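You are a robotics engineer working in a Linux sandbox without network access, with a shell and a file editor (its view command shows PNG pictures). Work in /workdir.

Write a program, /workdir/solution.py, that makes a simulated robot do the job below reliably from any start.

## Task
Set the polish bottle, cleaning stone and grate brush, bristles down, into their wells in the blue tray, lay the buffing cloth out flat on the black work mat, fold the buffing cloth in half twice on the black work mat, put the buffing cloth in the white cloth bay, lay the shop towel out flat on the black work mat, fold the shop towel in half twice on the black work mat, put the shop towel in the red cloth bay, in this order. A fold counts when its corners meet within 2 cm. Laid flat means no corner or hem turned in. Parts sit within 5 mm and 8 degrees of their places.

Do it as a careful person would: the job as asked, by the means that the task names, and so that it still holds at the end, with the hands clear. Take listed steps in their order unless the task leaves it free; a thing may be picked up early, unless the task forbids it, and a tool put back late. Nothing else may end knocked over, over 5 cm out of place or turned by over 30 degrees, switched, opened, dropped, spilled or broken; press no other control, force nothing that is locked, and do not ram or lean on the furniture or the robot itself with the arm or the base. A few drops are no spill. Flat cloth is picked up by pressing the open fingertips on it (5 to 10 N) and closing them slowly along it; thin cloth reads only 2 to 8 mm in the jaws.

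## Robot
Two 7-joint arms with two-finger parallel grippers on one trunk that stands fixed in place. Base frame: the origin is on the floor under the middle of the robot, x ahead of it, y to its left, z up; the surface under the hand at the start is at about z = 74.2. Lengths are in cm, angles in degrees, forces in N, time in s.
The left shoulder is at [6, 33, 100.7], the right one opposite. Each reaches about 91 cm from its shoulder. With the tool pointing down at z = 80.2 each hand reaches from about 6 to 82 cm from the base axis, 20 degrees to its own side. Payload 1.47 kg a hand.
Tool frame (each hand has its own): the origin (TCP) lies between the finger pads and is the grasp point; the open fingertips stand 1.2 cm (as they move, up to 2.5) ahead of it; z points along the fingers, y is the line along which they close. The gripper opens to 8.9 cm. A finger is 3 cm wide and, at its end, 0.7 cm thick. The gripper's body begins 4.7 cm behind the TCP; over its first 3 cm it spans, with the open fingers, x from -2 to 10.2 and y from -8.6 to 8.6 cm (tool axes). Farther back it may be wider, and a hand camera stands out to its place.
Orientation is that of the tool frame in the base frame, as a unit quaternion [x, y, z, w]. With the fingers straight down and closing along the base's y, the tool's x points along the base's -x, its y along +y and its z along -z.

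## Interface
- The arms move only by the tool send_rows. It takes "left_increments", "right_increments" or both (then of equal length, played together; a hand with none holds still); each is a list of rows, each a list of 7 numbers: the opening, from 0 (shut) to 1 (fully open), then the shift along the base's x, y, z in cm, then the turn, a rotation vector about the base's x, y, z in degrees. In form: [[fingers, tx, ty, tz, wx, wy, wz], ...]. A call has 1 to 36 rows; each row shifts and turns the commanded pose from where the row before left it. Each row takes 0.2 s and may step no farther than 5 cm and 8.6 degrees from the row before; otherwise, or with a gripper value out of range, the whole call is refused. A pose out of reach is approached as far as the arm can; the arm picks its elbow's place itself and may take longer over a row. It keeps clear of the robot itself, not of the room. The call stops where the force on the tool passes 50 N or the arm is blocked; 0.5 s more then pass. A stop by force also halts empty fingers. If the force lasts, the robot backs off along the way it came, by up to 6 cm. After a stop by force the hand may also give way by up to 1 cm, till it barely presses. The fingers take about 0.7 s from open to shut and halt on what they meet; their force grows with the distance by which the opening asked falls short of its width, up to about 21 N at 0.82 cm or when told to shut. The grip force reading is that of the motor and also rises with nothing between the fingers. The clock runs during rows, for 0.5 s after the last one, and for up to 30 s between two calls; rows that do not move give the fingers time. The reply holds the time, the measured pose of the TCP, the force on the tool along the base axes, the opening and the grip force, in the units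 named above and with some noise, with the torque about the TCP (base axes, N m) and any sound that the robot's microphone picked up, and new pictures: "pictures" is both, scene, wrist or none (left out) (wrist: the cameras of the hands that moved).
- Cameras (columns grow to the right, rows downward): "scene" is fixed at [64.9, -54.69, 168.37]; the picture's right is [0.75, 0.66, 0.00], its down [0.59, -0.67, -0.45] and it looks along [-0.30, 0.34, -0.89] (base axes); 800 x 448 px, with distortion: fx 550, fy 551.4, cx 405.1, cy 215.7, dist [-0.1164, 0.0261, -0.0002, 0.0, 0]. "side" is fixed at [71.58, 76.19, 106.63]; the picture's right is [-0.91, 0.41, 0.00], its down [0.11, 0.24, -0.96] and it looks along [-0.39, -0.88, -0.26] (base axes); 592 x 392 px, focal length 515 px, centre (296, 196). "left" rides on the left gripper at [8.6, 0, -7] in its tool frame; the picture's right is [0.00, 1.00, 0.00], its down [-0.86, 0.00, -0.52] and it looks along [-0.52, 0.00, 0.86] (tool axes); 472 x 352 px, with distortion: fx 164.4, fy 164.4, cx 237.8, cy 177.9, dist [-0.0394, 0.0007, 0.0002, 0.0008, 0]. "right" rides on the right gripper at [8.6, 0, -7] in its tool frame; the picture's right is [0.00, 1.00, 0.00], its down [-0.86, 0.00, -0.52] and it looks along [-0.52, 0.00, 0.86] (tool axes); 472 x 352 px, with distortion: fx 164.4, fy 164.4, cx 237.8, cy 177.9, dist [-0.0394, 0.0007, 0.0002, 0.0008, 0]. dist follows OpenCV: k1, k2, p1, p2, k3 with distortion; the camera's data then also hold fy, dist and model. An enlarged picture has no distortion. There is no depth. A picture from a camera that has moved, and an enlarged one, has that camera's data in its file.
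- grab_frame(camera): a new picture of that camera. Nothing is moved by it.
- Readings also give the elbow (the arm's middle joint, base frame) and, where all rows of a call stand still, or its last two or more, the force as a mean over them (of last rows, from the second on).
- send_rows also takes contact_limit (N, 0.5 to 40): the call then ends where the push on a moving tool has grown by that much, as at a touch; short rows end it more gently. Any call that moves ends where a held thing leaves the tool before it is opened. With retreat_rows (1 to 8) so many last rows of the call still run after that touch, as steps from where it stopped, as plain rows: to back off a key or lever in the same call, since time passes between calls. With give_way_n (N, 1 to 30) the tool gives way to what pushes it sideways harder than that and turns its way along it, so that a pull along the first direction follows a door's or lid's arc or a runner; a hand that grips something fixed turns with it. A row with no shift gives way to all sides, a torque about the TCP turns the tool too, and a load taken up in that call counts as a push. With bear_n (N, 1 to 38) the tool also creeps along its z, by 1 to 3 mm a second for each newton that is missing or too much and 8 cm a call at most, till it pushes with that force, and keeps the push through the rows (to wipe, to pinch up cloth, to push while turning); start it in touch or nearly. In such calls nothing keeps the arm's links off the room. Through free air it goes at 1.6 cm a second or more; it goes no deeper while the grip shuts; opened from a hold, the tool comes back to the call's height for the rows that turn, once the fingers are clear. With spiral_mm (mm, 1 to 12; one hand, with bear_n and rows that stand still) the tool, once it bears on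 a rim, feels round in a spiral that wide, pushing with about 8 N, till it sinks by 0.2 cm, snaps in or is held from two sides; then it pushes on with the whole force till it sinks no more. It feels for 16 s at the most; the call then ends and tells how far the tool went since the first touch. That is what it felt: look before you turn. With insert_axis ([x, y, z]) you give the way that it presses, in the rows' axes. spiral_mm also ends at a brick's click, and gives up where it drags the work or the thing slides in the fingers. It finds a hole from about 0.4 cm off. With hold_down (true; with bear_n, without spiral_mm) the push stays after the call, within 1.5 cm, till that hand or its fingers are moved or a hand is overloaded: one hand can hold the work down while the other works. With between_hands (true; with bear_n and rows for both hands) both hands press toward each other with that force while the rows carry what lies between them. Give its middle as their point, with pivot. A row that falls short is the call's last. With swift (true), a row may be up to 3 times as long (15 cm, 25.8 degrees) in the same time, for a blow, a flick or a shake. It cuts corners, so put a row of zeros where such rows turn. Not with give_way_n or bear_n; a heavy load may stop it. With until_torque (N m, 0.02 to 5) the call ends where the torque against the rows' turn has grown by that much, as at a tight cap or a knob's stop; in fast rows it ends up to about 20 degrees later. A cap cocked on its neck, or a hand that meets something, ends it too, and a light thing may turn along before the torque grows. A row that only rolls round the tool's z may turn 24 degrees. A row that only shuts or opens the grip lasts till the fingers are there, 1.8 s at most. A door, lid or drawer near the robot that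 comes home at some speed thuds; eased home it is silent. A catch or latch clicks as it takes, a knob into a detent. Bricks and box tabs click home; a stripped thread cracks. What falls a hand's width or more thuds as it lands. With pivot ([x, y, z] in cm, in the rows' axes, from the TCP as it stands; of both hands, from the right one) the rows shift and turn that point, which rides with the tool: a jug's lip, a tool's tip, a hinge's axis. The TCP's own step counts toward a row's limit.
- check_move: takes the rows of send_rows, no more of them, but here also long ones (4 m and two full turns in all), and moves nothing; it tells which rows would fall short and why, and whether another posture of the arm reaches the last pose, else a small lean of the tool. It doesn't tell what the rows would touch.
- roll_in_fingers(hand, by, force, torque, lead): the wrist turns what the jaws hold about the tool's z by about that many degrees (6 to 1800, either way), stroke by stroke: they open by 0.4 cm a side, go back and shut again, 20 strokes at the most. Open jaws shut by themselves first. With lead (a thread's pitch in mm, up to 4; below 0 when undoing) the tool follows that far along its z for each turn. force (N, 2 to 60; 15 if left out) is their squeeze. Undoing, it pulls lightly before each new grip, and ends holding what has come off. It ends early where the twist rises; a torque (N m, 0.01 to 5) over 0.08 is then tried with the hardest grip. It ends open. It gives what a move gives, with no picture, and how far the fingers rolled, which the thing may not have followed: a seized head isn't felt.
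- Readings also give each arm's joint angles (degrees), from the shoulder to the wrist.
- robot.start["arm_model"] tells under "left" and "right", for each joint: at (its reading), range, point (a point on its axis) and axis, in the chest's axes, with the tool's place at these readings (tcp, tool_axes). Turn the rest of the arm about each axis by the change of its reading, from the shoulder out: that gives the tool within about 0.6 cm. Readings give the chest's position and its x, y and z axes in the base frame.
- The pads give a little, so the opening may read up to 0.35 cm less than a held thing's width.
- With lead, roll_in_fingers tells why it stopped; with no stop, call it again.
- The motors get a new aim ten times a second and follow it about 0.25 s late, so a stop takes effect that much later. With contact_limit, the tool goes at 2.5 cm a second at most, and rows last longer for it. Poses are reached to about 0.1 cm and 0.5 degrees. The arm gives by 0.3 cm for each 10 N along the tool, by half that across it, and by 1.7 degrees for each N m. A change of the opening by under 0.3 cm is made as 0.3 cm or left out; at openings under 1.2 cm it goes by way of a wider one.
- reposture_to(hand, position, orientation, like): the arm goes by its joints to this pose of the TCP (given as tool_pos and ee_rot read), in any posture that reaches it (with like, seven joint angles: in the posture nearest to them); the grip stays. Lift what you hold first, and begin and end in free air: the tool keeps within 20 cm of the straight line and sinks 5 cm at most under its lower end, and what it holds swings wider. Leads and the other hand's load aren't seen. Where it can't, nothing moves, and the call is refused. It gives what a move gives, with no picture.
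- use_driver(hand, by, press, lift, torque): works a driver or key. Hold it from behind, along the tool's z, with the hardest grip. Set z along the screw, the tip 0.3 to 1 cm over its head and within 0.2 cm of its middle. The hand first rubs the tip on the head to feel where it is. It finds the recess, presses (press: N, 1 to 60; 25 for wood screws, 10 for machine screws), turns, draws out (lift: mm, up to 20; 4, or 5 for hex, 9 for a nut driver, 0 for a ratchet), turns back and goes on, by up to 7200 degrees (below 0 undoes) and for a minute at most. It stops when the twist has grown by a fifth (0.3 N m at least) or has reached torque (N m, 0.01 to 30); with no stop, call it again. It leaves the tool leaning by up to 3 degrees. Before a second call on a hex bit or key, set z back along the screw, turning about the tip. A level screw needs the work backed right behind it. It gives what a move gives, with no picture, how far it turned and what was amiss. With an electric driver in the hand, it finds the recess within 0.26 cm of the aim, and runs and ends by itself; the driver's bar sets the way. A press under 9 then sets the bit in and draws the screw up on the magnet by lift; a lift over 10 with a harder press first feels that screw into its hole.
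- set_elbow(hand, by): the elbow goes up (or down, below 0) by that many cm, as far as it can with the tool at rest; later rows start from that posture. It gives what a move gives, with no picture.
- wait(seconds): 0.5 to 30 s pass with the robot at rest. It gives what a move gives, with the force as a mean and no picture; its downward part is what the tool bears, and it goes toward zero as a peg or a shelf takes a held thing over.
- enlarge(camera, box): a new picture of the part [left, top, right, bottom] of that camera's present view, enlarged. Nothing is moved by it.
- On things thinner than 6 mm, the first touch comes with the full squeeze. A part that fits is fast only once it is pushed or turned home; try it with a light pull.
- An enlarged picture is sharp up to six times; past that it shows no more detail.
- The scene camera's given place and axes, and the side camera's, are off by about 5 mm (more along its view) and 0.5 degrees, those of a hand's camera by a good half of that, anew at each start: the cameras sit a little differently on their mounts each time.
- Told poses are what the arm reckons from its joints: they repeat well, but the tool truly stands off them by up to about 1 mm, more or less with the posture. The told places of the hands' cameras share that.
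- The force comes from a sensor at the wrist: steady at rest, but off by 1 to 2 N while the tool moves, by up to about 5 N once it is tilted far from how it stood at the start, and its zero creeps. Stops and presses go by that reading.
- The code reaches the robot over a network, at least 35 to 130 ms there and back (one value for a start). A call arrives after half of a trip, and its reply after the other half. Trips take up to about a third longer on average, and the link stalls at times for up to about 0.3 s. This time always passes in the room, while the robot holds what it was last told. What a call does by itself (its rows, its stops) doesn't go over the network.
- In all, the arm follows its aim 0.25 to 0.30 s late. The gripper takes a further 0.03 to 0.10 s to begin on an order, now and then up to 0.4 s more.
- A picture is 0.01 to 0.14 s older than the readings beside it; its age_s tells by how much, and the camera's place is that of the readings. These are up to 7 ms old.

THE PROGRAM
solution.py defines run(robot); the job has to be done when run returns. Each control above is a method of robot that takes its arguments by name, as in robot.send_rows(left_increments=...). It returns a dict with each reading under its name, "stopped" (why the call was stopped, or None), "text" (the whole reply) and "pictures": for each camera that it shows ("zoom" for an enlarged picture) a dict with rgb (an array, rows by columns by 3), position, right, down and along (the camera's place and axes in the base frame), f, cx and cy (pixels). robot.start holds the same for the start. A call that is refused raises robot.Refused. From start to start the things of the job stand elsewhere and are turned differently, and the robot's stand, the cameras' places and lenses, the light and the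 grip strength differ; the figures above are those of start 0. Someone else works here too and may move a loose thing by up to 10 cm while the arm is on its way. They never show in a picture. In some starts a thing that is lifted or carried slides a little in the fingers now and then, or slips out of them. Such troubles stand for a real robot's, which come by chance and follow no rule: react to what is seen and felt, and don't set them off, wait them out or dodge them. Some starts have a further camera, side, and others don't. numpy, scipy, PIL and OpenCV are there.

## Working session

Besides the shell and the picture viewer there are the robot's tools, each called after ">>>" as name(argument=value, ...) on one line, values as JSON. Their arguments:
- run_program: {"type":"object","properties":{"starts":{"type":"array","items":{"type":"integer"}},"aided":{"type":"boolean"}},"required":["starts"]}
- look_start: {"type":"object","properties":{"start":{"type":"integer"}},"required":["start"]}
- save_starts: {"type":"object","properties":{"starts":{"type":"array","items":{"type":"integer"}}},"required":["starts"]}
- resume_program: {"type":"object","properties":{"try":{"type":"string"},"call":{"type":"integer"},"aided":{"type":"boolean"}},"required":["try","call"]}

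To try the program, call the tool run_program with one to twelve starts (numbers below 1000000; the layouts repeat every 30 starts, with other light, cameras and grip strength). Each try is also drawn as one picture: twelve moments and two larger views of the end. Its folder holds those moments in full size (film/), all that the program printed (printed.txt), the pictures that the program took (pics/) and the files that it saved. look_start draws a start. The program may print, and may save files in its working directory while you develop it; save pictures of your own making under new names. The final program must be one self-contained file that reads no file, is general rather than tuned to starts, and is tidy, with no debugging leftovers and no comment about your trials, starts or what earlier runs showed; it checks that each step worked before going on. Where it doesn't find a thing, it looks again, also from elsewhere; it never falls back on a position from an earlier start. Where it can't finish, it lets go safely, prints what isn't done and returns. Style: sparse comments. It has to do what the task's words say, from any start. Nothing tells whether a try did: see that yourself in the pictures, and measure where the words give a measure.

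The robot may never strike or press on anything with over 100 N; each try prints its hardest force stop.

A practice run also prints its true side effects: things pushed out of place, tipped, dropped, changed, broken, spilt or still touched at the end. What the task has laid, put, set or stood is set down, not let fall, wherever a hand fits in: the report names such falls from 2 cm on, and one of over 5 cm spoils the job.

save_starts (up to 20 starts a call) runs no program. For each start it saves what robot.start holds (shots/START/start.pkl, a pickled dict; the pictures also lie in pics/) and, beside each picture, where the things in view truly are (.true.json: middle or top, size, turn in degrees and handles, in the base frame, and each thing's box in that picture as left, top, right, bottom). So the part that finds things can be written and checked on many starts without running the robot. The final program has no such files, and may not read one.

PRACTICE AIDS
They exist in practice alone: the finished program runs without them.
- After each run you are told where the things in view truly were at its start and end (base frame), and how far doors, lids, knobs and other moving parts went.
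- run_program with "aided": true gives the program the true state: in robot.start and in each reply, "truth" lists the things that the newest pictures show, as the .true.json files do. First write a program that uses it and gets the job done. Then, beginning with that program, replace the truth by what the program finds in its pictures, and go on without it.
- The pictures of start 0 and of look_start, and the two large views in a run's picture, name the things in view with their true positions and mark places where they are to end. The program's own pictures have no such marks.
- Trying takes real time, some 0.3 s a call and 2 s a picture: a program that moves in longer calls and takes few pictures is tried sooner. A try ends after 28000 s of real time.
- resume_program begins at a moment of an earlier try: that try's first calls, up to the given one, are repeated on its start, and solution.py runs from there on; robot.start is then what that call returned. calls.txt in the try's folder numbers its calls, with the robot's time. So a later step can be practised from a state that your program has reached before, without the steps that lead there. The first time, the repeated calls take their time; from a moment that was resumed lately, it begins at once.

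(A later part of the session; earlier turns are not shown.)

View /workdir/view/m.png

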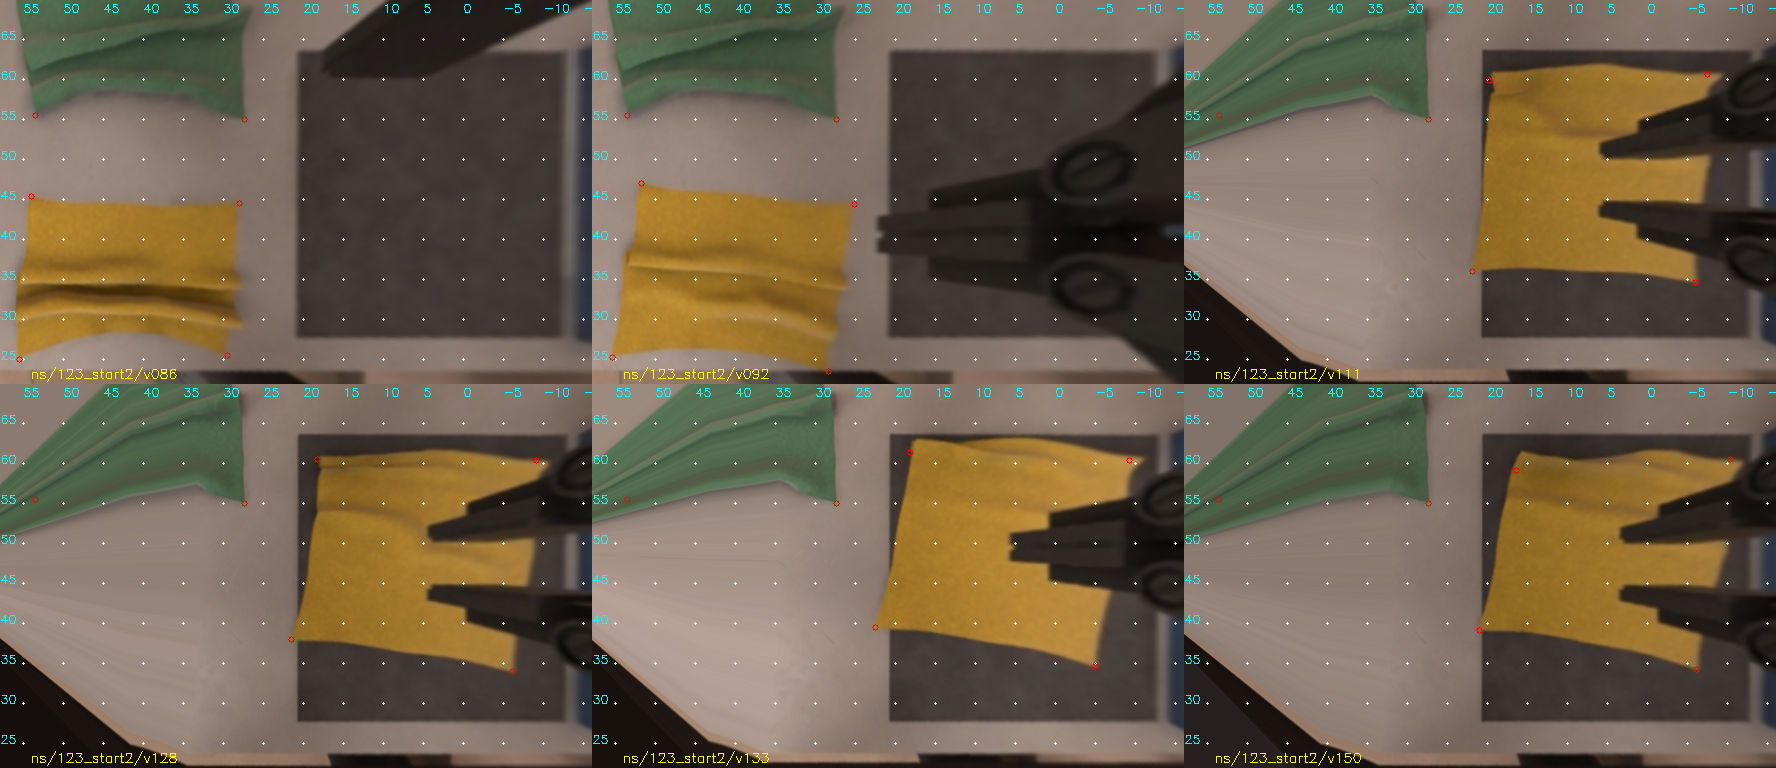

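```bash
cd /workdir; for n in 9 12 4 0 5; do echo == $n; sed -n '/^pack (shop/,/^first_fold/p' runs/123_start$n/log.txt | sed -n '/^spread/,$p' | grep -E "^(spread|iron|unroll|untuck|first_fold|draw_out)|^      true" | cut -c1-190 | sed 's/corners//'; done; grep -h "^unroll" runs/1[012]*/log.txt | wc -l
```

```text
== 9
spread ([area 658  [[27.9, 23.4], [49.8, 19.7], [60.9, 43.7], [33.7, 50.3]] sides [22.25 26.45 27.99 27.45] gaps [0.25 0.38 0.8  0.22]] 0)
      true [[34.3,19.1,74.3],[34.5,-7.9,74.5],[61.9,-6.8,74.3],[60.8,19.8,74.3]] d [27.  27.4 26.6 26.5 37.8 38.2] open 0.96 top 75.7
unroll ([area 734  [[34.3, -8.2], [62.6, -7.9], [61.3, 19.4], [34.2, 19.2]] sides [28.3  27.34 27.11 27.39] gaps [0.18 0.98 0.45 0.33]] {1:[ 0.37 -0.77]})
      true [[34.3,19.1,74.3],[34.5,-7.9,74.5],[62.2,-7.6,74.3],[60.8,19.8,74.3]] d [27.  27.7 27.4 26.5 38.6 38.2] open 0.97 top 75.7
iron ([area 734  [[34.3, -8.1], [62.6, -8.2], [61.3, 19.5], [34.3, 19.2]] sides [28.29 27.67 26.95 27.22] gaps [0.07 0.82 0.41 0.21]])
      true [[32.8,19.4,74.3],[33.1,-8.2,74.6],[61.2,-7.6,74.3],[60.8,19.7,74.3]] d [27.6 28.1 27.3 28.  39.2 39.3] open 1.0 top 74.9
spread ([area 765  [[32.8, -8.4], [61.5, -8.1], [61.0, 19.4], [32.8, 19.6]] sides [28.66 27.53 28.19 27.93] gaps [0.15 0.7  0.41 0.3 ]] 0.24)
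      true [[33.6,20.5,74.3],[33.6,-7.2,74.5],[60.4,-7.2,74.3],[60.4,20.5,74.3]] d [27.7 26.8 27.7 26.8 38.5 38.5] open 1.0 top 75.4
iron ([area 740  [[33.3, -7.3], [60.4, -8.0], [60.6, 20.1], [33.6, 20.6]] sides [27.17 28.09 27.   27.94] gaps [0.15 0.3  0.48 0.24]])
      true [[32.5,20.7,74.3],[32.6,-7.3,74.7],[60.5,-7.2,74.3],[60.5,20.4,74.3]] d [28.  27.9 27.6 28.  39.5 39.3] open 1.0 top 74.8
first_fold ([area 773  [[32.2, -7.5], [60.7, -7.7], [61.0, 20.0], [32.5, 20.6]] sides [28.49 27.68 28.44 28.13] gaps [0.15 0.62 0.45 0.17]])
== 12
spread ([area 622  [[30.1, 20.7], [55.3, 15.2], [63.3, 41.3], [42.2, 45.4]] sides [25.87 27.29 21.49 27.5 ] gaps [0.73 0.74 0.43 0.28]] 0)
      true [[38.0,13.6,74.3],[39.7,-13.6,74.5],[59.3,-12.3,75.7],[58.6,15.2,75.4]] d [27.3 19.7 27.5 20.7 33.6 34.5] open 0.84 top 75.7
unroll ([area 644  [[39.5, -13.8], [63.2, -13.2], [62.1, 15.1], [37.8, 13.8]] sides [23.74 28.38 24.32 27.65] gaps [0.21 0.3  0.76 0.35]] {1:[4.46 0.2 ] 2:[4.05 0.36]})
      true [[41.0,14.7,74.3],[41.9,-13.1,74.5],[67.7,-11.6,74.3],[68.5,15.2,74.3]] d [27.8 25.8 26.8 27.5 37.5 38.8] open 0.96 top 75.7
iron ([area 737  [[41.8, -13.4], [69.1, -12.1], [68.5, 15.0], [40.8, 14.9]] sides [27.37 27.15 27.7  28.24] gaps [0.23 0.14 0.2  0.24]])
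      true [[39.9,14.9,74.3],[40.9,-13.1,74.6],[67.7,-12.0,74.6],[67.8,15.7,74.3]] d [28.  26.8 27.7 27.9 38.7 39.4] open 1.0 top 75.7
      true [[38.5,15.0,74.3],[39.1,-13.1,74.6],[66.8,-12.4,74.3],[66.5,15.3,74.3]] d [28.1 27.7 27.7 28.  39.4 39.5] open 1.0 top 75.0
spread ([area 777  [[38.8, -13.4], [67.1, -12.9], [66.9, 15.1], [38.4, 14.9]] sides [28.24 28.03 28.59 28.38] gaps [0.23 0.54 0.49 0.15]] 0.23)
      true [[36.0,15.7,74.3],[36.2,-12.4,74.6],[63.0,-12.4,74.4],[63.0,15.4,74.4]] d [28.1 26.8 27.8 27.  39.  38.6] open 0.98 top 75.4
iron ([area 746  [[35.9, -12.8], [63.0, -13.1], [63.2, 15.1], [35.9, 15.6]] sides [27.15 28.27 27.3  28.38] gaps [0.21 0.28 0.41 0.16]])
      true [[35.4,15.7,74.3],[35.5,-12.4,74.6],[63.0,-12.4,74.4],[63.2,15.3,74.3]] d [28.1 27.5 27.7 27.8 39.4 39.2] open 1.0 top 75.1
first_fold ([area 773  [[35.3, -12.7], [63.1, -12.9], [63.9, 15.1], [35.1, 15.7]] sides [27.81 28.06 28.77 28.38] gaps [0.21 0.42 0.81 0.24]])
== 4
spread ([area 691  [[38.6, 9.4], [64.1, 4.5], [72.2, 29.4], [45.9, 36.0]] sides [26.04 26.18 27.13 27.58] gaps [0.26 0.37 0.42 0.14]] 0)
      true [[35.7,3.6,74.3],[37.3,-23.5,74.6],[63.2,-22.2,74.3],[62.5,4.4,74.3]] d [27.1 25.9 26.6 26.8 37.7 37.6] open 0.92 top 75.7
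iron ([area 700  [[37.0, -23.8], [63.6, -22.6], [62.3, 4.3], [35.5, 3.7]] sides [26.63 26.9  26.86 27.62] gaps [0.18 0.38 0.35 0.43]])
      true [[34.4,3.9,74.3],[36.0,-23.9,74.6],[63.1,-22.4,74.3],[62.4,4.6,74.3]] d [27.8 27.1 27.  28.  38.9 38.8] open 0.97 top 75.6
iron ([area 736  [[35.6, -24.2], [63.2, -22.2], [62.6, 4.5], [34.3, 3.9]] sides [27.67 26.66 28.32 28.14] gaps [0.26 0.29 0.26 0.26]])
      true [[33.5,3.9,74.3],[34.9,-24.0,74.6],[62.3,-22.6,74.3],[61.6,4.7,74.3]] d [27.9 27.4 27.3 28.1 39.1 39.2] open 0.99 top 75.6
spread ([area 755  [[34.5, -24.3], [62.4, -22.2], [61.8, 4.5], [33.4, 3.8]] sides [27.99 26.69 28.45 28.19] gaps [0.19 0.06 0.34 0.25]] 1.13)
      true [[35.5,6.2,74.3],[36.0,-21.8,74.7],[62.8,-20.6,74.3],[62.5,5.3,74.3]] d [28.  26.8 25.9 27.  38.3 37.9] open 0.95 top 75.6
iron ([area 717  [[35.7, -22.1], [63.3, -21.1], [62.3, 5.3], [35.2, 6.0]] sides [27.64 26.36 27.1  28.06] gaps [0.08 0.22 0.34 0.28]])
      true [[34.3,6.1,74.3],[35.0,-21.9,74.7],[62.5,-21.0,74.3],[62.4,5.5,74.3]] d [28.  27.5 26.5 28.1 39.1 38.8] open 0.99 top 75.5
iron ([area 749  [[34.6, -22.3], [62.7, -21.1], [62.5, 5.4], [34.2, 5.9]] sides [28.08 26.49 28.34 28.18] gaps [0.17 0.29 0.31 0.16]])
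      true [[33.4,6.1,74.3],[34.2,-22.0,74.7],[61.7,-21.2,74.3],[61.5,5.8,74.3]] d [28.1 27.5 27.  28.1 39.3 39. ] open 1.0 top 75.6
spread ([area 757  [[33.9, -22.3], [61.9, -20.9], [61.7, 5.6], [33.3, 5.8]] sides [28.09 26.5  28.45 28.11] gaps [0.2  0.19 0.38 0.15]] 0.93)
      true [[35.3,5.8,74.3],[35.8,-22.2,74.6],[63.4,-22.1,75.4],[62.3,5.4,74.3]] d [28.  27.6 27.5 27.  39.6 38.3] open 0.98 top 75.6
iron ([area 742  [[35.5, -22.5], [63.9, -22.5], [62.2, 5.2], [35.2, 5.6]] sides [28.38 27.78 26.95 28.11] gaps [0.   0.03 0.36 0.05]])
      true [[34.5,5.8,74.3],[35.1,-22.3,74.6],[62.6,-22.1,75.1],[62.5,5.3,74.3]] d [28.1 27.5 27.4 28.  39.6 38.9] open 1.0 top 75.1
first_fold ([area 764  [[34.8, -22.5], [63.1, -22.3], [62.6, 5.2], [34.3, 5.6]] sides [28.36 27.55 28.31 28.11] gaps [0.02 0.19 0.29 0.17]])
== 0
spread ([area 641  [[29.3, 14.3], [56.1, 5.9], [64.6, 31.3], [44.0, 37.5]] sides [28.05 26.8  21.53 27.39] gaps [0.4  0.33 0.22 0.26]] 0)
      true [[28.9,4.4,74.3],[28.9,-23.0,74.6],[56.0,-22.9,74.3],[55.6,5.0,74.3]] d [27.4 27.1 27.9 26.7 38.5 38.7] open 0.98 top 75.5
iron ([area 725  [[28.7, -23.2], [55.8, -23.4], [55.7, 4.6], [28.7, 4.4]] sides [27.06 27.94 26.96 27.58] gaps [0.14 0.05 0.32 0.33]])
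      true [[27.6,4.7,74.3],[28.1,-23.2,74.6],[56.2,-22.8,74.3],[55.5,5.0,74.3]] d [27.9 28.1 27.8 27.9 39.7 39.3] open 1.0 top 74.8
spread ([area 763  [[28.0, -23.4], [56.1, -23.1], [55.9, 4.6], [27.5, 4.6]] sides [28.16 27.75 28.42 28.06] gaps [0.16 0.3  0.47 0.15]] 0.29)
      true [[28.7,5.7,74.3],[28.8,-22.2,74.6],[55.8,-22.5,74.3],[55.7,5.5,74.3]] d [27.9 27.  28.  27.  39.1 38.6] open 1.0 top 75.5
iron ([area 737  [[28.6, -22.4], [55.7, -23.0], [55.8, 5.0], [28.6, 5.6]] sides [27.15 28.05 27.18 27.96] gaps [0.21 0.22 0.33 0.16]])
      true [[27.9,5.8,74.3],[28.0,-22.3,74.6],[56.0,-22.4,74.3],[55.9,5.4,74.3]] d [28.1 28.  27.8 28.  39.8 39.3] open 1.0 top 74.9
first_fold ([area 766  [[27.8, -22.4], [56.0, -22.8], [56.4, 5.2], [27.8, 5.6]] sides [28.19 27.95 28.52 28.06] gaps [0.15 0.36 0.49 0.17]])
== 5
spread ([area 633  [[32.2, 13.5], [60.2, 10.3], [63.5, 36.9], [42.4, 39.0]] sides [28.19 26.78 21.29 27.4 ] gaps [0.59 0.52 0.27 0.25]] 0)
      true [[28.8,9.4,74.3],[28.7,-18.1,74.5],[55.8,-18.0,75.0],[55.6,9.6,74.3]] d [27.5 27.1 27.6 26.8 38.5 38.6] open 0.98 top 75.5
iron ([area 734  [[28.5, -18.5], [56.2, -18.7], [55.6, 9.4], [28.9, 9.6]] sides [27.63 28.04 26.69 28.09] gaps [0.22 0.23 0.4  0.24]])
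      true [[27.4,9.7,74.3],[27.4,-18.3,74.6],[55.4,-18.2,74.7],[55.4,9.4,74.3]] d [28.  28.  27.6 28.  39.5 39.4] open 1.0 top 74.8
spread ([area 773  [[27.2, -18.7], [55.7, -18.7], [55.8, 9.2], [27.4, 9.7]] sides [28.51 27.89 28.45 28.37] gaps [0.15 0.01 0.49 0.23]] 0.38)
      true [[28.9,10.3,74.3],[29.3,-17.3,74.6],[56.5,-17.3,74.7],[55.9,10.5,74.3]] d [27.6 27.2 27.8 27.  39.  38.5] open 0.98 top 75.6
iron ([area 746  [[29.0, -17.6], [56.5, -18.0], [56.2, 10.2], [28.9, 10.3]] sides [27.46 28.21 27.35 27.92] gaps [0.21 0.23 0.45 0.17]])
      true [[27.9,10.5,74.3],[28.3,-17.5,74.7],[56.3,-17.2,74.7],[55.8,10.5,74.3]] d [28.  28.  27.7 27.9 39.7 39.2] open 1.0 top 75.0
first_fold ([area 776  [[28.0, -17.9], [56.5, -17.7], [56.2, 10.2], [27.8, 10.5]] sides [28.52 27.9  28.41 28.39] gaps [0.24 0.23 0.37 0.23]])
39
```

```bash
cd /workdir; for f in runs/09[0-9]_*/log.txt runs/1[012]*/log.txt; do sed -n '/^pack (buff/,/^pack (shop/p' $f | grep -B3 -A8 "^unroll" | grep -E "^unroll|^      true" | head -3 | cut -c1-200 | sed "s|^|${f:5:12} |"; done | head -40; grep -l "^untuck" runs/*/log.txt | head
```

```text
114_start18/ unroll ([area 682 corners [[37.0, -13.3], [62.7, -13.4], [62.3, 14.6], [36.9, 14.3]] sides [25.7  28.01 25.44 27.62] gaps [0.22 0.43 0.58 0.22]] {1:[2.5  0.06] 2:[2.82 0.12]})
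114_start18/       true [[39.1,15.6,74.3],[37.8,-11.9,74.7],[65.4,-12.4,74.3],[64.5,14.7,74.3]] d [27.5 27.6 27.1 25.4 38.4 37.7] open 0.98 top 75.6
114_start18/ unroll ([area 751 corners [[37.6, -12.1], [66.4, -13.0], [66.5, 14.6], [39.0, 15.6]] sides [28.84 27.57 27.47 27.7 ] gaps [0.16 0.96 0.45 0.24]] {1:[ 0.32 -0.56]})
123_start2/l       true [[37.9,21.4,74.3],[33.9,-6.2,74.3],[60.3,-9.2,74.3],[60.5,18.2,74.3]] d [27.9 26.6 27.4 22.8 37.9 36.1] open 0.91 top 75.7
123_start2/l unroll ([area 667 corners [[34.1, -6.1], [60.5, -9.8], [60.9, 17.7], [38.0, 21.2]] sides [26.66 27.53 23.12 27.61] gaps [0.15 0.65 0.3  0.14]] {2:[5.04 0.12]})
123_start2/l       true [[39.4,22.5,74.1],[34.6,-5.0,74.3],[60.3,-9.3,74.3],[61.3,18.1,74.3]] d [27.9 26.1 27.4 22.3 38.1 35.3] open 0.9 top 76.0
runs/121_start20/log.txt
```

```bash
cd /workdir; sed -n '/^pack (/,$p' runs/121_start20/log.txt | grep -E "^(spread|iron|unroll|untuck|first_fold|draw_out|pack)|^      true" | cut -c1-200 | sed 's/corners//' | head -30; echo; for n in 1 3 9; do grep -E "^(second_fold|true_up|square_up|put_away)|RESULT +(corners|hook)|RESULT yellow (fold|square)" runs/123_start$n/log.txt | head -11 | cut -c1-220; echo; done
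```

```text
pack (shop towel 1)
      true [[28.6,3.8,74.3],[34.0,-21.9,74.3],[55.5,-21.4,74.3],[55.1,5.5,74.3]] d [26.3 21.5 26.9 26.6 36.9 34.6] open 0.92 top 76.6
untuck ([area 694  [[31.1, -23.8], [55.5, -22.5], [55.4, 5.4], [28.5, 4.0]] sides [24.44 27.89 27.   27.97] gaps [1.61 0.17 0.5  0.32]] (right))
      true [[28.6,3.8,74.3],[34.5,-19.6,74.3],[55.6,-21.4,74.3],[55.1,5.5,74.3]] d [24.1 21.2 26.9 26.6 36.9 32.5] open 0.89 top 76.9
iron ([area 672  [[32.6, -22.5], [55.5, -22.7], [55.6, 5.3], [28.4, 3.9]] sides [22.89 27.97 27.2  26.73] gaps [1.24 0.2  0.58 0.34]])
      true [[27.1,4.3,74.3],[29.1,-19.8,74.3],[53.6,-23.5,74.3],[54.8,4.0,74.3]] d [24.2 24.8 27.5 27.7 38.4 35. ] open 0.97 top 76.4
untuck ([area 731  [[26.2, -22.3], [53.8, -23.9], [55.3, 3.7], [27.1, 4.5]] sides [27.66 27.69 28.17 26.82] gaps [1.58 0.45 0.6  0.34]] (right))
      true [[27.1,4.3,74.3],[29.5,-18.6,74.3],[53.6,-23.5,74.3],[54.8,4.0,74.3]] d [23.  24.6 27.5 27.7 38.4 33.9] open 0.95 top 77.1
iron ([area 712  [[28.0, -21.5], [53.6, -24.4], [55.3, 3.8], [27.0, 4.5]] sides [25.8  28.24 28.28 26.  ] gaps [1.74 0.83 0.69 0.38]])
      true [[25.7,4.7,74.3],[27.7,-20.0,74.3],[53.2,-23.4,74.3],[53.7,4.3,74.3]] d [24.8 25.7 27.7 28.  39.3 35.6] open 1.0 top 75.1
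iron ([area 759  [[25.2, -22.6], [53.4, -23.9], [54.1, 4.1], [25.7, 4.8]] sides [28.23 27.94 28.39 27.41] gaps [1.72 0.48 0.48 0.24]])
      true [[24.4,5.0,74.3],[27.3,-19.9,74.6],[52.1,-23.1,74.3],[52.4,4.6,74.3]] d [25.1 25.  27.7 28.  39.5 35.1] open 1.0 top 74.9
spread ([area 764  [[24.5, -22.9], [52.2, -23.5], [52.8, 4.2], [24.3, 5.1]] sides [27.68 27.68 28.48 27.94] gaps [1.8  0.38 0.5  0.25]] 0)
      true [[28.5,5.3,74.3],[31.4,-20.3,74.3],[56.2,-22.1,75.4],[55.3,4.7,74.4]] d [25.8 24.9 26.8 26.8 39.  34.6] open 0.97 top 75.7
untuck ([area 733  [[28.9, -22.7], [56.9, -22.5], [55.4, 4.6], [28.3, 5.5]] sides [27.98 27.14 27.09 28.15] gaps [1.75 0.16 0.36 0.35]] (right))
      true [[28.5,5.3,74.3],[31.7,-19.0,74.3],[56.2,-22.1,75.4],[55.3,4.7,74.4]] d [24.5 24.7 26.8 26.8 39.  33.4] open 0.94 top 76.2
iron ([area 716  [[30.4, -22.0], [56.9, -22.8], [55.4, 4.5], [28.3, 5.5]] sides [26.48 27.34 27.19 27.57] gaps [1.83 0.48 0.38 0.41]])
      true [[27.2,5.4,74.3],[31.3,-19.4,74.3],[55.9,-22.0,74.8],[54.9,5.1,74.3]] d [25.1 24.7 27.1 27.7 39.7 34. ] open 0.98 top 75.6
untuck ([area 742  [[28.9, -21.7], [56.3, -22.7], [55.1, 4.9], [27.0, 5.6]] sides [27.37 27.63 28.14 27.33] gaps [1.68 0.54 0.35 0.35]] (right))
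      true [[27.2,5.4,74.3],[31.2,-18.9,74.3],[55.9,-22.0,74.8],[54.9,5.1,74.3]] d [24.6 24.9 27.1 27.7 39.7 33.7] open 0.95 top 76.3
iron ([area 719  [[30.9, -20.7], [56.3, -22.8], [55.1, 4.9], [26.8, 5.5]] sides [25.53 27.79 28.28 26.54] gaps [1.39 0.71 0.46 0.36]])
      true [[26.2,5.4,74.3],[28.7,-21.9,74.3],[55.6,-21.4,74.9],[54.1,5.7,74.3]] d [27.4 26.9 27.1 27.9 39.8 37.5] open 1.0 top 75.3
first_fold ([area 749  [[28.6, -22.4], [56.1, -21.7], [54.2, 5.4], [26.1, 5.5]] sides [27.48 27.14 28.13 28.05] gaps [0.37 0.19 0.32 0.3 ]])
      true [[26.2,5.4,74.3],[28.9,-21.9,74.3],[55.6,-21.4,74.9],[54.1,5.7,74.3]] d [27.4 26.7 27.1 27.9 39.8 37.4] open 1.0 top 75.2
      true [[26.1,5.4,74.3],[29.7,-22.0,74.3],[27.6,-20.8,74.8],[27.2,6.6,75.5]] d [27.6  2.5 27.4  2.  26.2 28.7] open 0.5 top 77.3
      true [[26.1,5.4,74.3],[30.4,-19.8,74.4],[28.1,-20.0,75.5],[27.3,6.6,75.4]] d [25.6  2.6 26.6  2.  25.5 26.6] open 0.48 top 77.3
      true [[26.1,5.3,74.3],[30.2,-20.0,74.8],[27.7,-20.1,75.4],[27.3,6.5,75.5]] d [25.6  2.6 26.6  2.1 25.5 26.7] open 0.48 top 77.2
      true [[26.1,5.3,74.3],[30.2,-18.3,77.8],[27.7,-18.3,78.5],[27.6,6.2,75.5]] d [24.2  2.6 24.7  2.1 24.  24.7] open 0.43 top 79.7
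      true [[26.1,5.3,74.3],[28.0,4.6,75.8],[25.8,3.8,75.0],[27.3,6.6,74.9]] d [2.5 2.5 3.2 1.9 1.7 2.3] open 0.27 top 77.7
      true [[26.1,5.3,74.3],[28.2,5.8,75.6],[25.8,3.9,74.9],[27.3,6.6,74.8]] d [2.5 3.1 3.1 1.8 1.6 1.4] open 0.26 top 77.9

RESULT yellow fold1 #123 [-0.1,0.0,1.2] [-0.1,-0.3,1.1] max 1.2
true_up ([area 384 corners [[27.1, -12.4], [41.2, -13.4], [41.4, 14.7], [27.5, 15.5]] sides [14.13 28.03 13.99 27.92] gaps [0.18 0.47 0.6  0.64]] 1.90)
second_fold ([area 384 corners [[27.1, -12.4], [41.2, -13.4], [41.4, 14.7], [27.5, 15.5]] sides [14.13 28.03 13.99 27.92] gaps [0.18 0.47 0.6  0.64]] 3.40)
RESULT   hook right op 0.39 2.38 gf 24.1
RESULT   hook left op 0.35 0.82 gf 24.2
RESULT yellow fold2 #148 c0 [28.4,15.7,74.3] rel [[-0.5,-2.9,1.8],[-0.8,0.0,1.2],[-0.1,-0.4,0.2]] max 3.4 xy 2.9
square_up ([area 187 corners [[26.3, 1.9], [41.8, 1.5], [41.7, 16.2], [27.4, 15.0]] sides [15.51 14.78 14.31 13.15] gaps [0.54 0.82 1.95 0.7 ]])
RESULT   corners gap 2.9 shift [2.0,2.2] err c0 [0.3,-0.3] c1 [-0.8,0.2] c2 [-0.7,-0.0]
RESULT yellow square #158 c0 [28.4,15.7,74.3] rel [[-1.7,-2.3,1.8],[-1.0,0.3,1.1],[-0.2,-0.4,0.0]] max 3.4 xy 2.9
RESULT   corners gap 2.5 shift [-0.8,2.0] err c0 [0.3,-0.3] c1 [-0.0,0.1] c2 [-0.5,-0.1]
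RESULT yellow square #167 c0 [28.4,15.7,74.3] rel [[-1.0,-0.7,1.8],[-0.8,0.9,1.0],[-0.2,-0.3,0.1]] max 2.2 xy 1.6

RESULT yellow fold1 #137 [0.3,0.2,1.2] [-0.8,-0.1,1.2] max 1.4
true_up ([area 355 corners [[39.5, -12.2], [53.2, -11.6], [52.4, 14.7], [38.4, 15.7]] sides [13.63 26.32 14.03 27.9 ] gaps [0.2  0.3  0.29 0.54]] 1.90)
second_fold ([area 355 corners [[39.5, -12.2], [53.2, -11.6], [52.4, 14.7], [38.4, 15.7]] sides [13.63 26.32 14.03 27.9 ] gaps [0.2  0.3  0.29 0.54]] 3.40)
RESULT   hook right op 0.6 2.4 gf 22.6
RESULT   hook left op 0.32 0.2 gf 28.0
RESULT yellow fold2 #162 c0 [39.6,15.8,74.3] rel [[1.5,0.0,1.3],[1.8,1.3,0.8],[-0.7,-0.7,1.1]] max 3.2 xy 3.2
square_up ([area 169 corners [[38.0, 2.5], [52.5, 3.6], [54.3, 14.4], [39.0, 16.3]] sides [14.57 10.89 15.48 13.92] gaps [0.77 0.52 0.64 1.35]])
RESULT   corners gap 2.7 shift [1.8,-1.2] err c0 [-0.1,-0.1] c1 [-0.1,0.1] c2 [-0.2,0.0]
RESULT yellow square #172 c0 [39.6,15.8,74.3] rel [[-0.5,-1.4,1.5],[1.3,1.2,0.8],[-1.0,-0.8,0.8]] max 3.2 xy 3.2
RESULT   corners gap 2.9 shift [-0.4,1.4] err c0 [-0.1,-0.1] c1 [0.1,0.1] c2 [-0.2,0.0]
RESULT yellow square #181 c0 [39.7,15.8,74.3] rel [[0.0,-0.2,1.4],[1.3,1.6,0.6],[-0.9,-0.8,1.1]] max 3.3 xy 3.3

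RESULT yellow fold1 #126 [-0.3,0.1,1.3] [-0.2,-0.4,1.1] max 1.3
true_up ([area 375 corners [[32.8, -6.9], [46.6, -7.8], [46.9, 19.8], [33.3, 20.8]] sides [13.88 27.68 13.72 27.73] gaps [0.06 0.44 0.47 0.53]] 1.90)
second_fold ([area 375 corners [[32.8, -6.9], [46.6, -7.8], [46.9, 19.8], [33.3, 20.8]] sides [13.88 27.68 13.72 27.73] gaps [0.06 0.44 0.47 0.53]] 3.40)
RESULT   hook right op 0.36 2.37 gf 27.2
RESULT   hook left op 0.36 0.21 gf 28.5
RESULT yellow fold2 #151 c0 [33.9,20.9,74.3] rel [[1.2,0.2,1.5],[0.5,2.0,0.8],[-0.5,-0.5,0.3]] max 2.7 xy 2.7
square_up ([area 178 corners [[31.8, 8.7], [46.6, 7.3], [47.5, 19.9], [33.9, 22.6]] sides [14.92 12.63 13.92 14.04] gaps [0.49 0.86 0.9  1.03]])
RESULT   corners gap 2.4 shift [1.4,-1.4] err c0 [0.1,-0.2] c1 [0.1,0.1] c2 [-0.0,-0.1]
RESULT yellow square #161 c0 [33.9,20.9,74.3] rel [[-0.9,-1.4,1.7],[0.2,1.7,0.9],[-0.6,-0.5,0.2]] max 3.4 xy 3.3
RESULT   corners gap 3.1 shift [-0.0,1.4] err c0 [0.1,-0.2] c1 [0.0,0.2] c2 [0.0,0.1]
RESULT yellow square #170 c0 [33.9,20.9,74.3] rel [[-0.3,-0.5,1.7],[0.4,2.2,0.6],[-0.5,-0.3,0.2]] max 3.0 xy 2.8
```

```bash
cd /workdir; python3 dev/tb.py 117,118,120 green fold1,fold2,right,left | cut -c1-200;  python3 dev/tb.py 123 green fold1,fold2,right,left,unbrushed | cut -c1-200; grep -n "CLOTHS = " -A1 dev/p5_117.py dev/p5_120.py runs/118_start0/solution.py | cut -c1-220; grep -h "^VARIANTS" runs/11[78]_start0/solution.py runs/120_start18/solution.py
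```

```text
 0 1:[-0.7,0.8,0.9][1.3,1.0,1.1] R0.29 L0.29 fol(-10,8,5|-3,3,1|-13,7)1.5
 1 1:[-0.4,0.2,1.3][0.2,0.5,1.1] R0.27 L0.62 fol(15,-10,4|13,-3,0|7,-6)1.8
 2 1:[-0.3,0.2,1.2][0.6,0.7,1.1] R0.27 L0.56 fol(-10,8,4|-7,10,2|-5,11)1.3
 3 1:[-0.3,0.3,1.1][0.5,0.6,1.0] R0.28 L0.24 fol(-9,12,1|-8,14,-2|-7,4)1.6
 4 1:[0.2,0.5,1.3][0.7,0.5,1.2] R0.24 L0.28 fol(-7,3,6|-8,12,-2|6,-12)3.1
 7 1:[-0.7,0.7,1.2][0.8,1.0,1.2] R0.3 L0.33 fol(-4,-3,5|6,-1,0|-10,8)1.9
 8 1:[0.0,0.2,1.3][0.2,0.4,1.1] R0.29 L0.65 fol(4,2,6|2,7,0|5,-1)0.9
 9 1:[-0.8,1.0,1.0][0.5,1.2,1.1] R0.23 L0.47 fol(-22,8,2|4,-6,0|-6,11)3.0
10 1:[-0.5,0.5,1.2][0.9,0.8,1.2] R0.29 L0.33 fol(-12,-2,5|-3,-4,2|-12,5)1.3
11 1:[1.4,0.4,1.4][0.3,-0.4,0.8] R0.22 L0.33 fol(-23,31,-2|-45,15,-2|-11,13)4.7
14 1:[0.0,0.1,1.1][0.4,0.4,1.1] R0.26 L0.63 fol(5,14,0|-6,28,-2|6,-6)3.6
15 1:[1.3,0.1,1.4][2.0,-0.1,1.6] R0.29 L0.51 fol(-14,1,15|-28,12,1|-7,9)3.0
 0 1:[0.0,0.6,1.0][1.1,0.5,1.1] R0.26 L0.29 fol(-7,4,3|-2,-1,2|-13,3)1.3 fol(-19,10,3|-9,13,-1|-7,4)2.2
 1 1:[-0.2,0.3,1.3][-0.2,-1.6,0.3] R0.23 L0.23 fol(-7,4,16|-9,18,14|-4,-1)2.5
 2 1:[-0.1,0.5,1.0][1.0,0.7,1.1] R0.24 L0.27 fol(-7,4,4|-2,4,0|-12,6)1.3
 3 1:[0.2,0.5,1.1][0.8,0.5,1.1] R0.24 L0.24 fol(-5,9,1|-4,4,2|-10,4)1.1
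 5
 6 1:[0.0,0.3,1.1][0.7,0.6,1.1] R0.29 L0.29 fol(-3,14,3|-6,12,1|-9,6)1.5
 8 1:[-1.0,1.1,0.8][0.6,0.9,1.1] R0.29 L0.31 fol(-6,0,5|1,-2,1|-11,4)1.3
 9 1:[-0.2,0.7,1.2][0.9,0.6,1.1] R0.29 L0.29 fol(-7,3,5|1,0,1|-11,4)1.3
12
13 1:[-0.1,0.5,1.1][1.0,0.8,1.2] R0.26 L0.43 fol(0,0,5|2,1,1|-10,7)1.3
16 1:[-0.8,0.9,1.1][0.1,0.7,1.2] R0.25 L0.29 fol(-11,13,4|4,14,-1|-7,16)1.7
17 1:[0.1,0.5,1.0][0.9,0.3,1.1] R0.25 L0.29 fol(-3,2,4|0,-3,2|-8,2)0.9
18 1:[-0.4,0.7,1.0][1.2,1.0,1.1] R0.28 L0.32 fol(-6,5,2|1,0,1|-12,6)1.4 fol(11,0,1|5,1,1|-9,6)2.1
19 1:[-1.2,1.5,1.6][-0.2,0.9,1.2] R0.41 L0.43 fol(-21,-7,15|-8,-15,5|-1,9)2.7 fol(-36,-1,15|-30,-4,3|-13,13)3.9
20
21 1:[-1.3,1.0,0.8][0.4,0.8,0.9] R0.25 L0.32 fol(-10,11,3|10,3,0|-6,9)2.2
22 1:[-0.4,0.8,1.0][1.0,1.0,1.1] R0.28 L0.32 fol(-18,5,4|-2,-2,2|-13,6)1.9 fol(-28,6,5|-13,3,5|-12,6)2.9
23 1:[-0.5,0.7,1.0][1.0,0.8,1.2] R0.29 L0.29 fol(-7,5,4|-2,2,0|-16,8)1.8 fol(-42,5,3|-37,3,3|-21,8)4.2
24 1:[-0.6,0.8,1.1][1.1,1.0,1.1] R0.28 L0.32 fol(-4,2,4|6,-4,0|-12,7)2.1
25 1:[-0.3,0.4,1.1][0.7,0.7,1.2] R0.33 L0.3 fol(-7,6,3|-4,9,0|1,-1)1.1
26 1:[-0.5,0.6,1.2][0.6,0.8,1.1] R0.28 L0.28 fol(-3,2,4|1,-2,2|-10,5)1.3
27 1:[-0.1,0.3,1.2][0.3,0.6,1.2] R0.24 L0.73 fol(-3,4,4|0,7,1|-2,7)0.7
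28 1:[-1.2,1.1,0.8][0.8,0.7,1.2] R0.26 L0.33 fol(-2,-18,5|7,-13,0|-11,3)2.4
29 1:[-0.3,0.4,1.2][0.8,0.7,1.1] R0.27 L0.27 fol(0,10,1|1,12,-1|0,-1)1.3
 0 1:[-0.3,0.8,0.9][1.5,0.8,1.1] R0.29 L0.29 unb(-7,-7,6|1,-7,0|-15,6)2.1 fol(-7,-1,6|1,-4,1|-15,6)1.9 fol(-21,4,5|-9,5,1|-16,6)2.2
 1 1:[-0.2,0.3,1.0][0.9,0.5,1.2] R0.31 L0.27 unb(1,-15,5|2,-8,2|-3,-1)1.6 fol(-3,0,5|0,2,3|-3,1)0.6
 2
 3 1:[-0.2,0.6,1.1][1.0,0.7,1.2] R0.28 L0.6 unb(-5,-12,5|-2,-7,2|-12,5)1.8 fol(-7,3,5|-5,3,2|-12,6)1.3
 4 1:[-0.4,0.6,0.1][0.9,0.5,1.2] R0.24 L0.32 unb(-7,-10,8|-4,-4,7|-11,3)1.5 fol(-5,-8,8|-4,-4,7|-11,3)1.3
 5 1:[-0.5,0.5,0.6][0.9,0.6,1.1] R0.23 L0.27 unb(-7,-5,6|-3,-3,4|-11,4)1.2 fol(-11,21,-1|-7,18,0|-12,6)2.4 fol(-22,24,0|-22,24,-1|-15,8)3.3
 6 1:[-0.6,0.9,0.8][1.3,1.1,1.2] R0.24 L0.29 unb(-5,-6,5|-1,-6,2|-13,8)1.8 fol(-7,13,2|-5,11,-1|-15,13)2.0
 7 1:[-0.1,0.5,1.0][1.4,1.0,1.1] R0.22 L0.3 unb(-5,-11,5|0,-7,1|-15,8)2.1 fol(-6,3,3|-2,3,0|-15,8)1.7
 8 1:[0.1,0.6,1.2][0.7,0.6,1.2] R0.23 L0.29 unb(1,-13,4|3,-8,0|-8,5)2.0 fol(-1,9,3|0,11,0|-8,5)1.1
 9 1:[0.2,0.7,1.2][1.1,0.6,1.2] R0.29 L0.29 unb(-2,-10,5|1,-6,1|-14,4)1.9 fol(-5,18,-1|-3,17,-2|-14,5)1.9
12 1:[-0.2,0.6,1.1][0.9,0.6,1.2] R0.23 L0.29 unb(-10,2,4|-3,3,1|-10,4)1.1 fol(-16,23,-2|-7,19,-2|-12,8)2.8
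13 1:[-0.4,0.7,1.0][1.1,1.0,1.1] R0.26 L0.26 unb(-4,-13,6|1,-9,0|-12,8)2.3 fol(-5,-3,6|0,-5,1|-12,9)1.9
dev/p5_117.py:25:CLOTHS = (Cloth('buffing cloth', 'yellow', WHITE_BAY, is_stiff=False, bite=BITE, bear=6, drift=1, offset=0, fan=-1.3),
dev/p5_117.py-26-          Cloth('shop towel', 'green', RED_BAY, is_stiff=True, bite=2.7, bear=10, drift=.1, offset=.7, fan=1.3))
--
dev/p5_120.py:26:CLOTHS = (Cloth('buffing cloth', 'yellow', WHITE_BAY, False, 1, ((.6, 0), (0, 0)), BITE, 6, .4, .22),
dev/p5_120.py-27-          Cloth('shop towel', 'green', RED_BAY, True, .1, ((.6, 1.2), (0, .6)), 2.7, 10, 0, .28))
--
runs/118_start0/solution.py:882:CLOTHS = (Cloth('buffing cloth', 'yellow', WHITE_BAY, False, 1, ((1.4, 0), (-.4, 0)), BITE, 6, -.4, .22, -1.3),
runs/118_start0/solution.py-883-          Cloth('shop towel', 'green', RED_BAY, True, .1, ((.6, 1.2), (0, .6)), 2.7, 10, 0, .28, 1.3))
VARIANTS=[dict()]
VARIANTS=[dict(g_trims=((.6,1.2),(0,.6))), dict(g_trims=((.6,1.3),(0,.1)))]
VARIANTS=[dict()]
```

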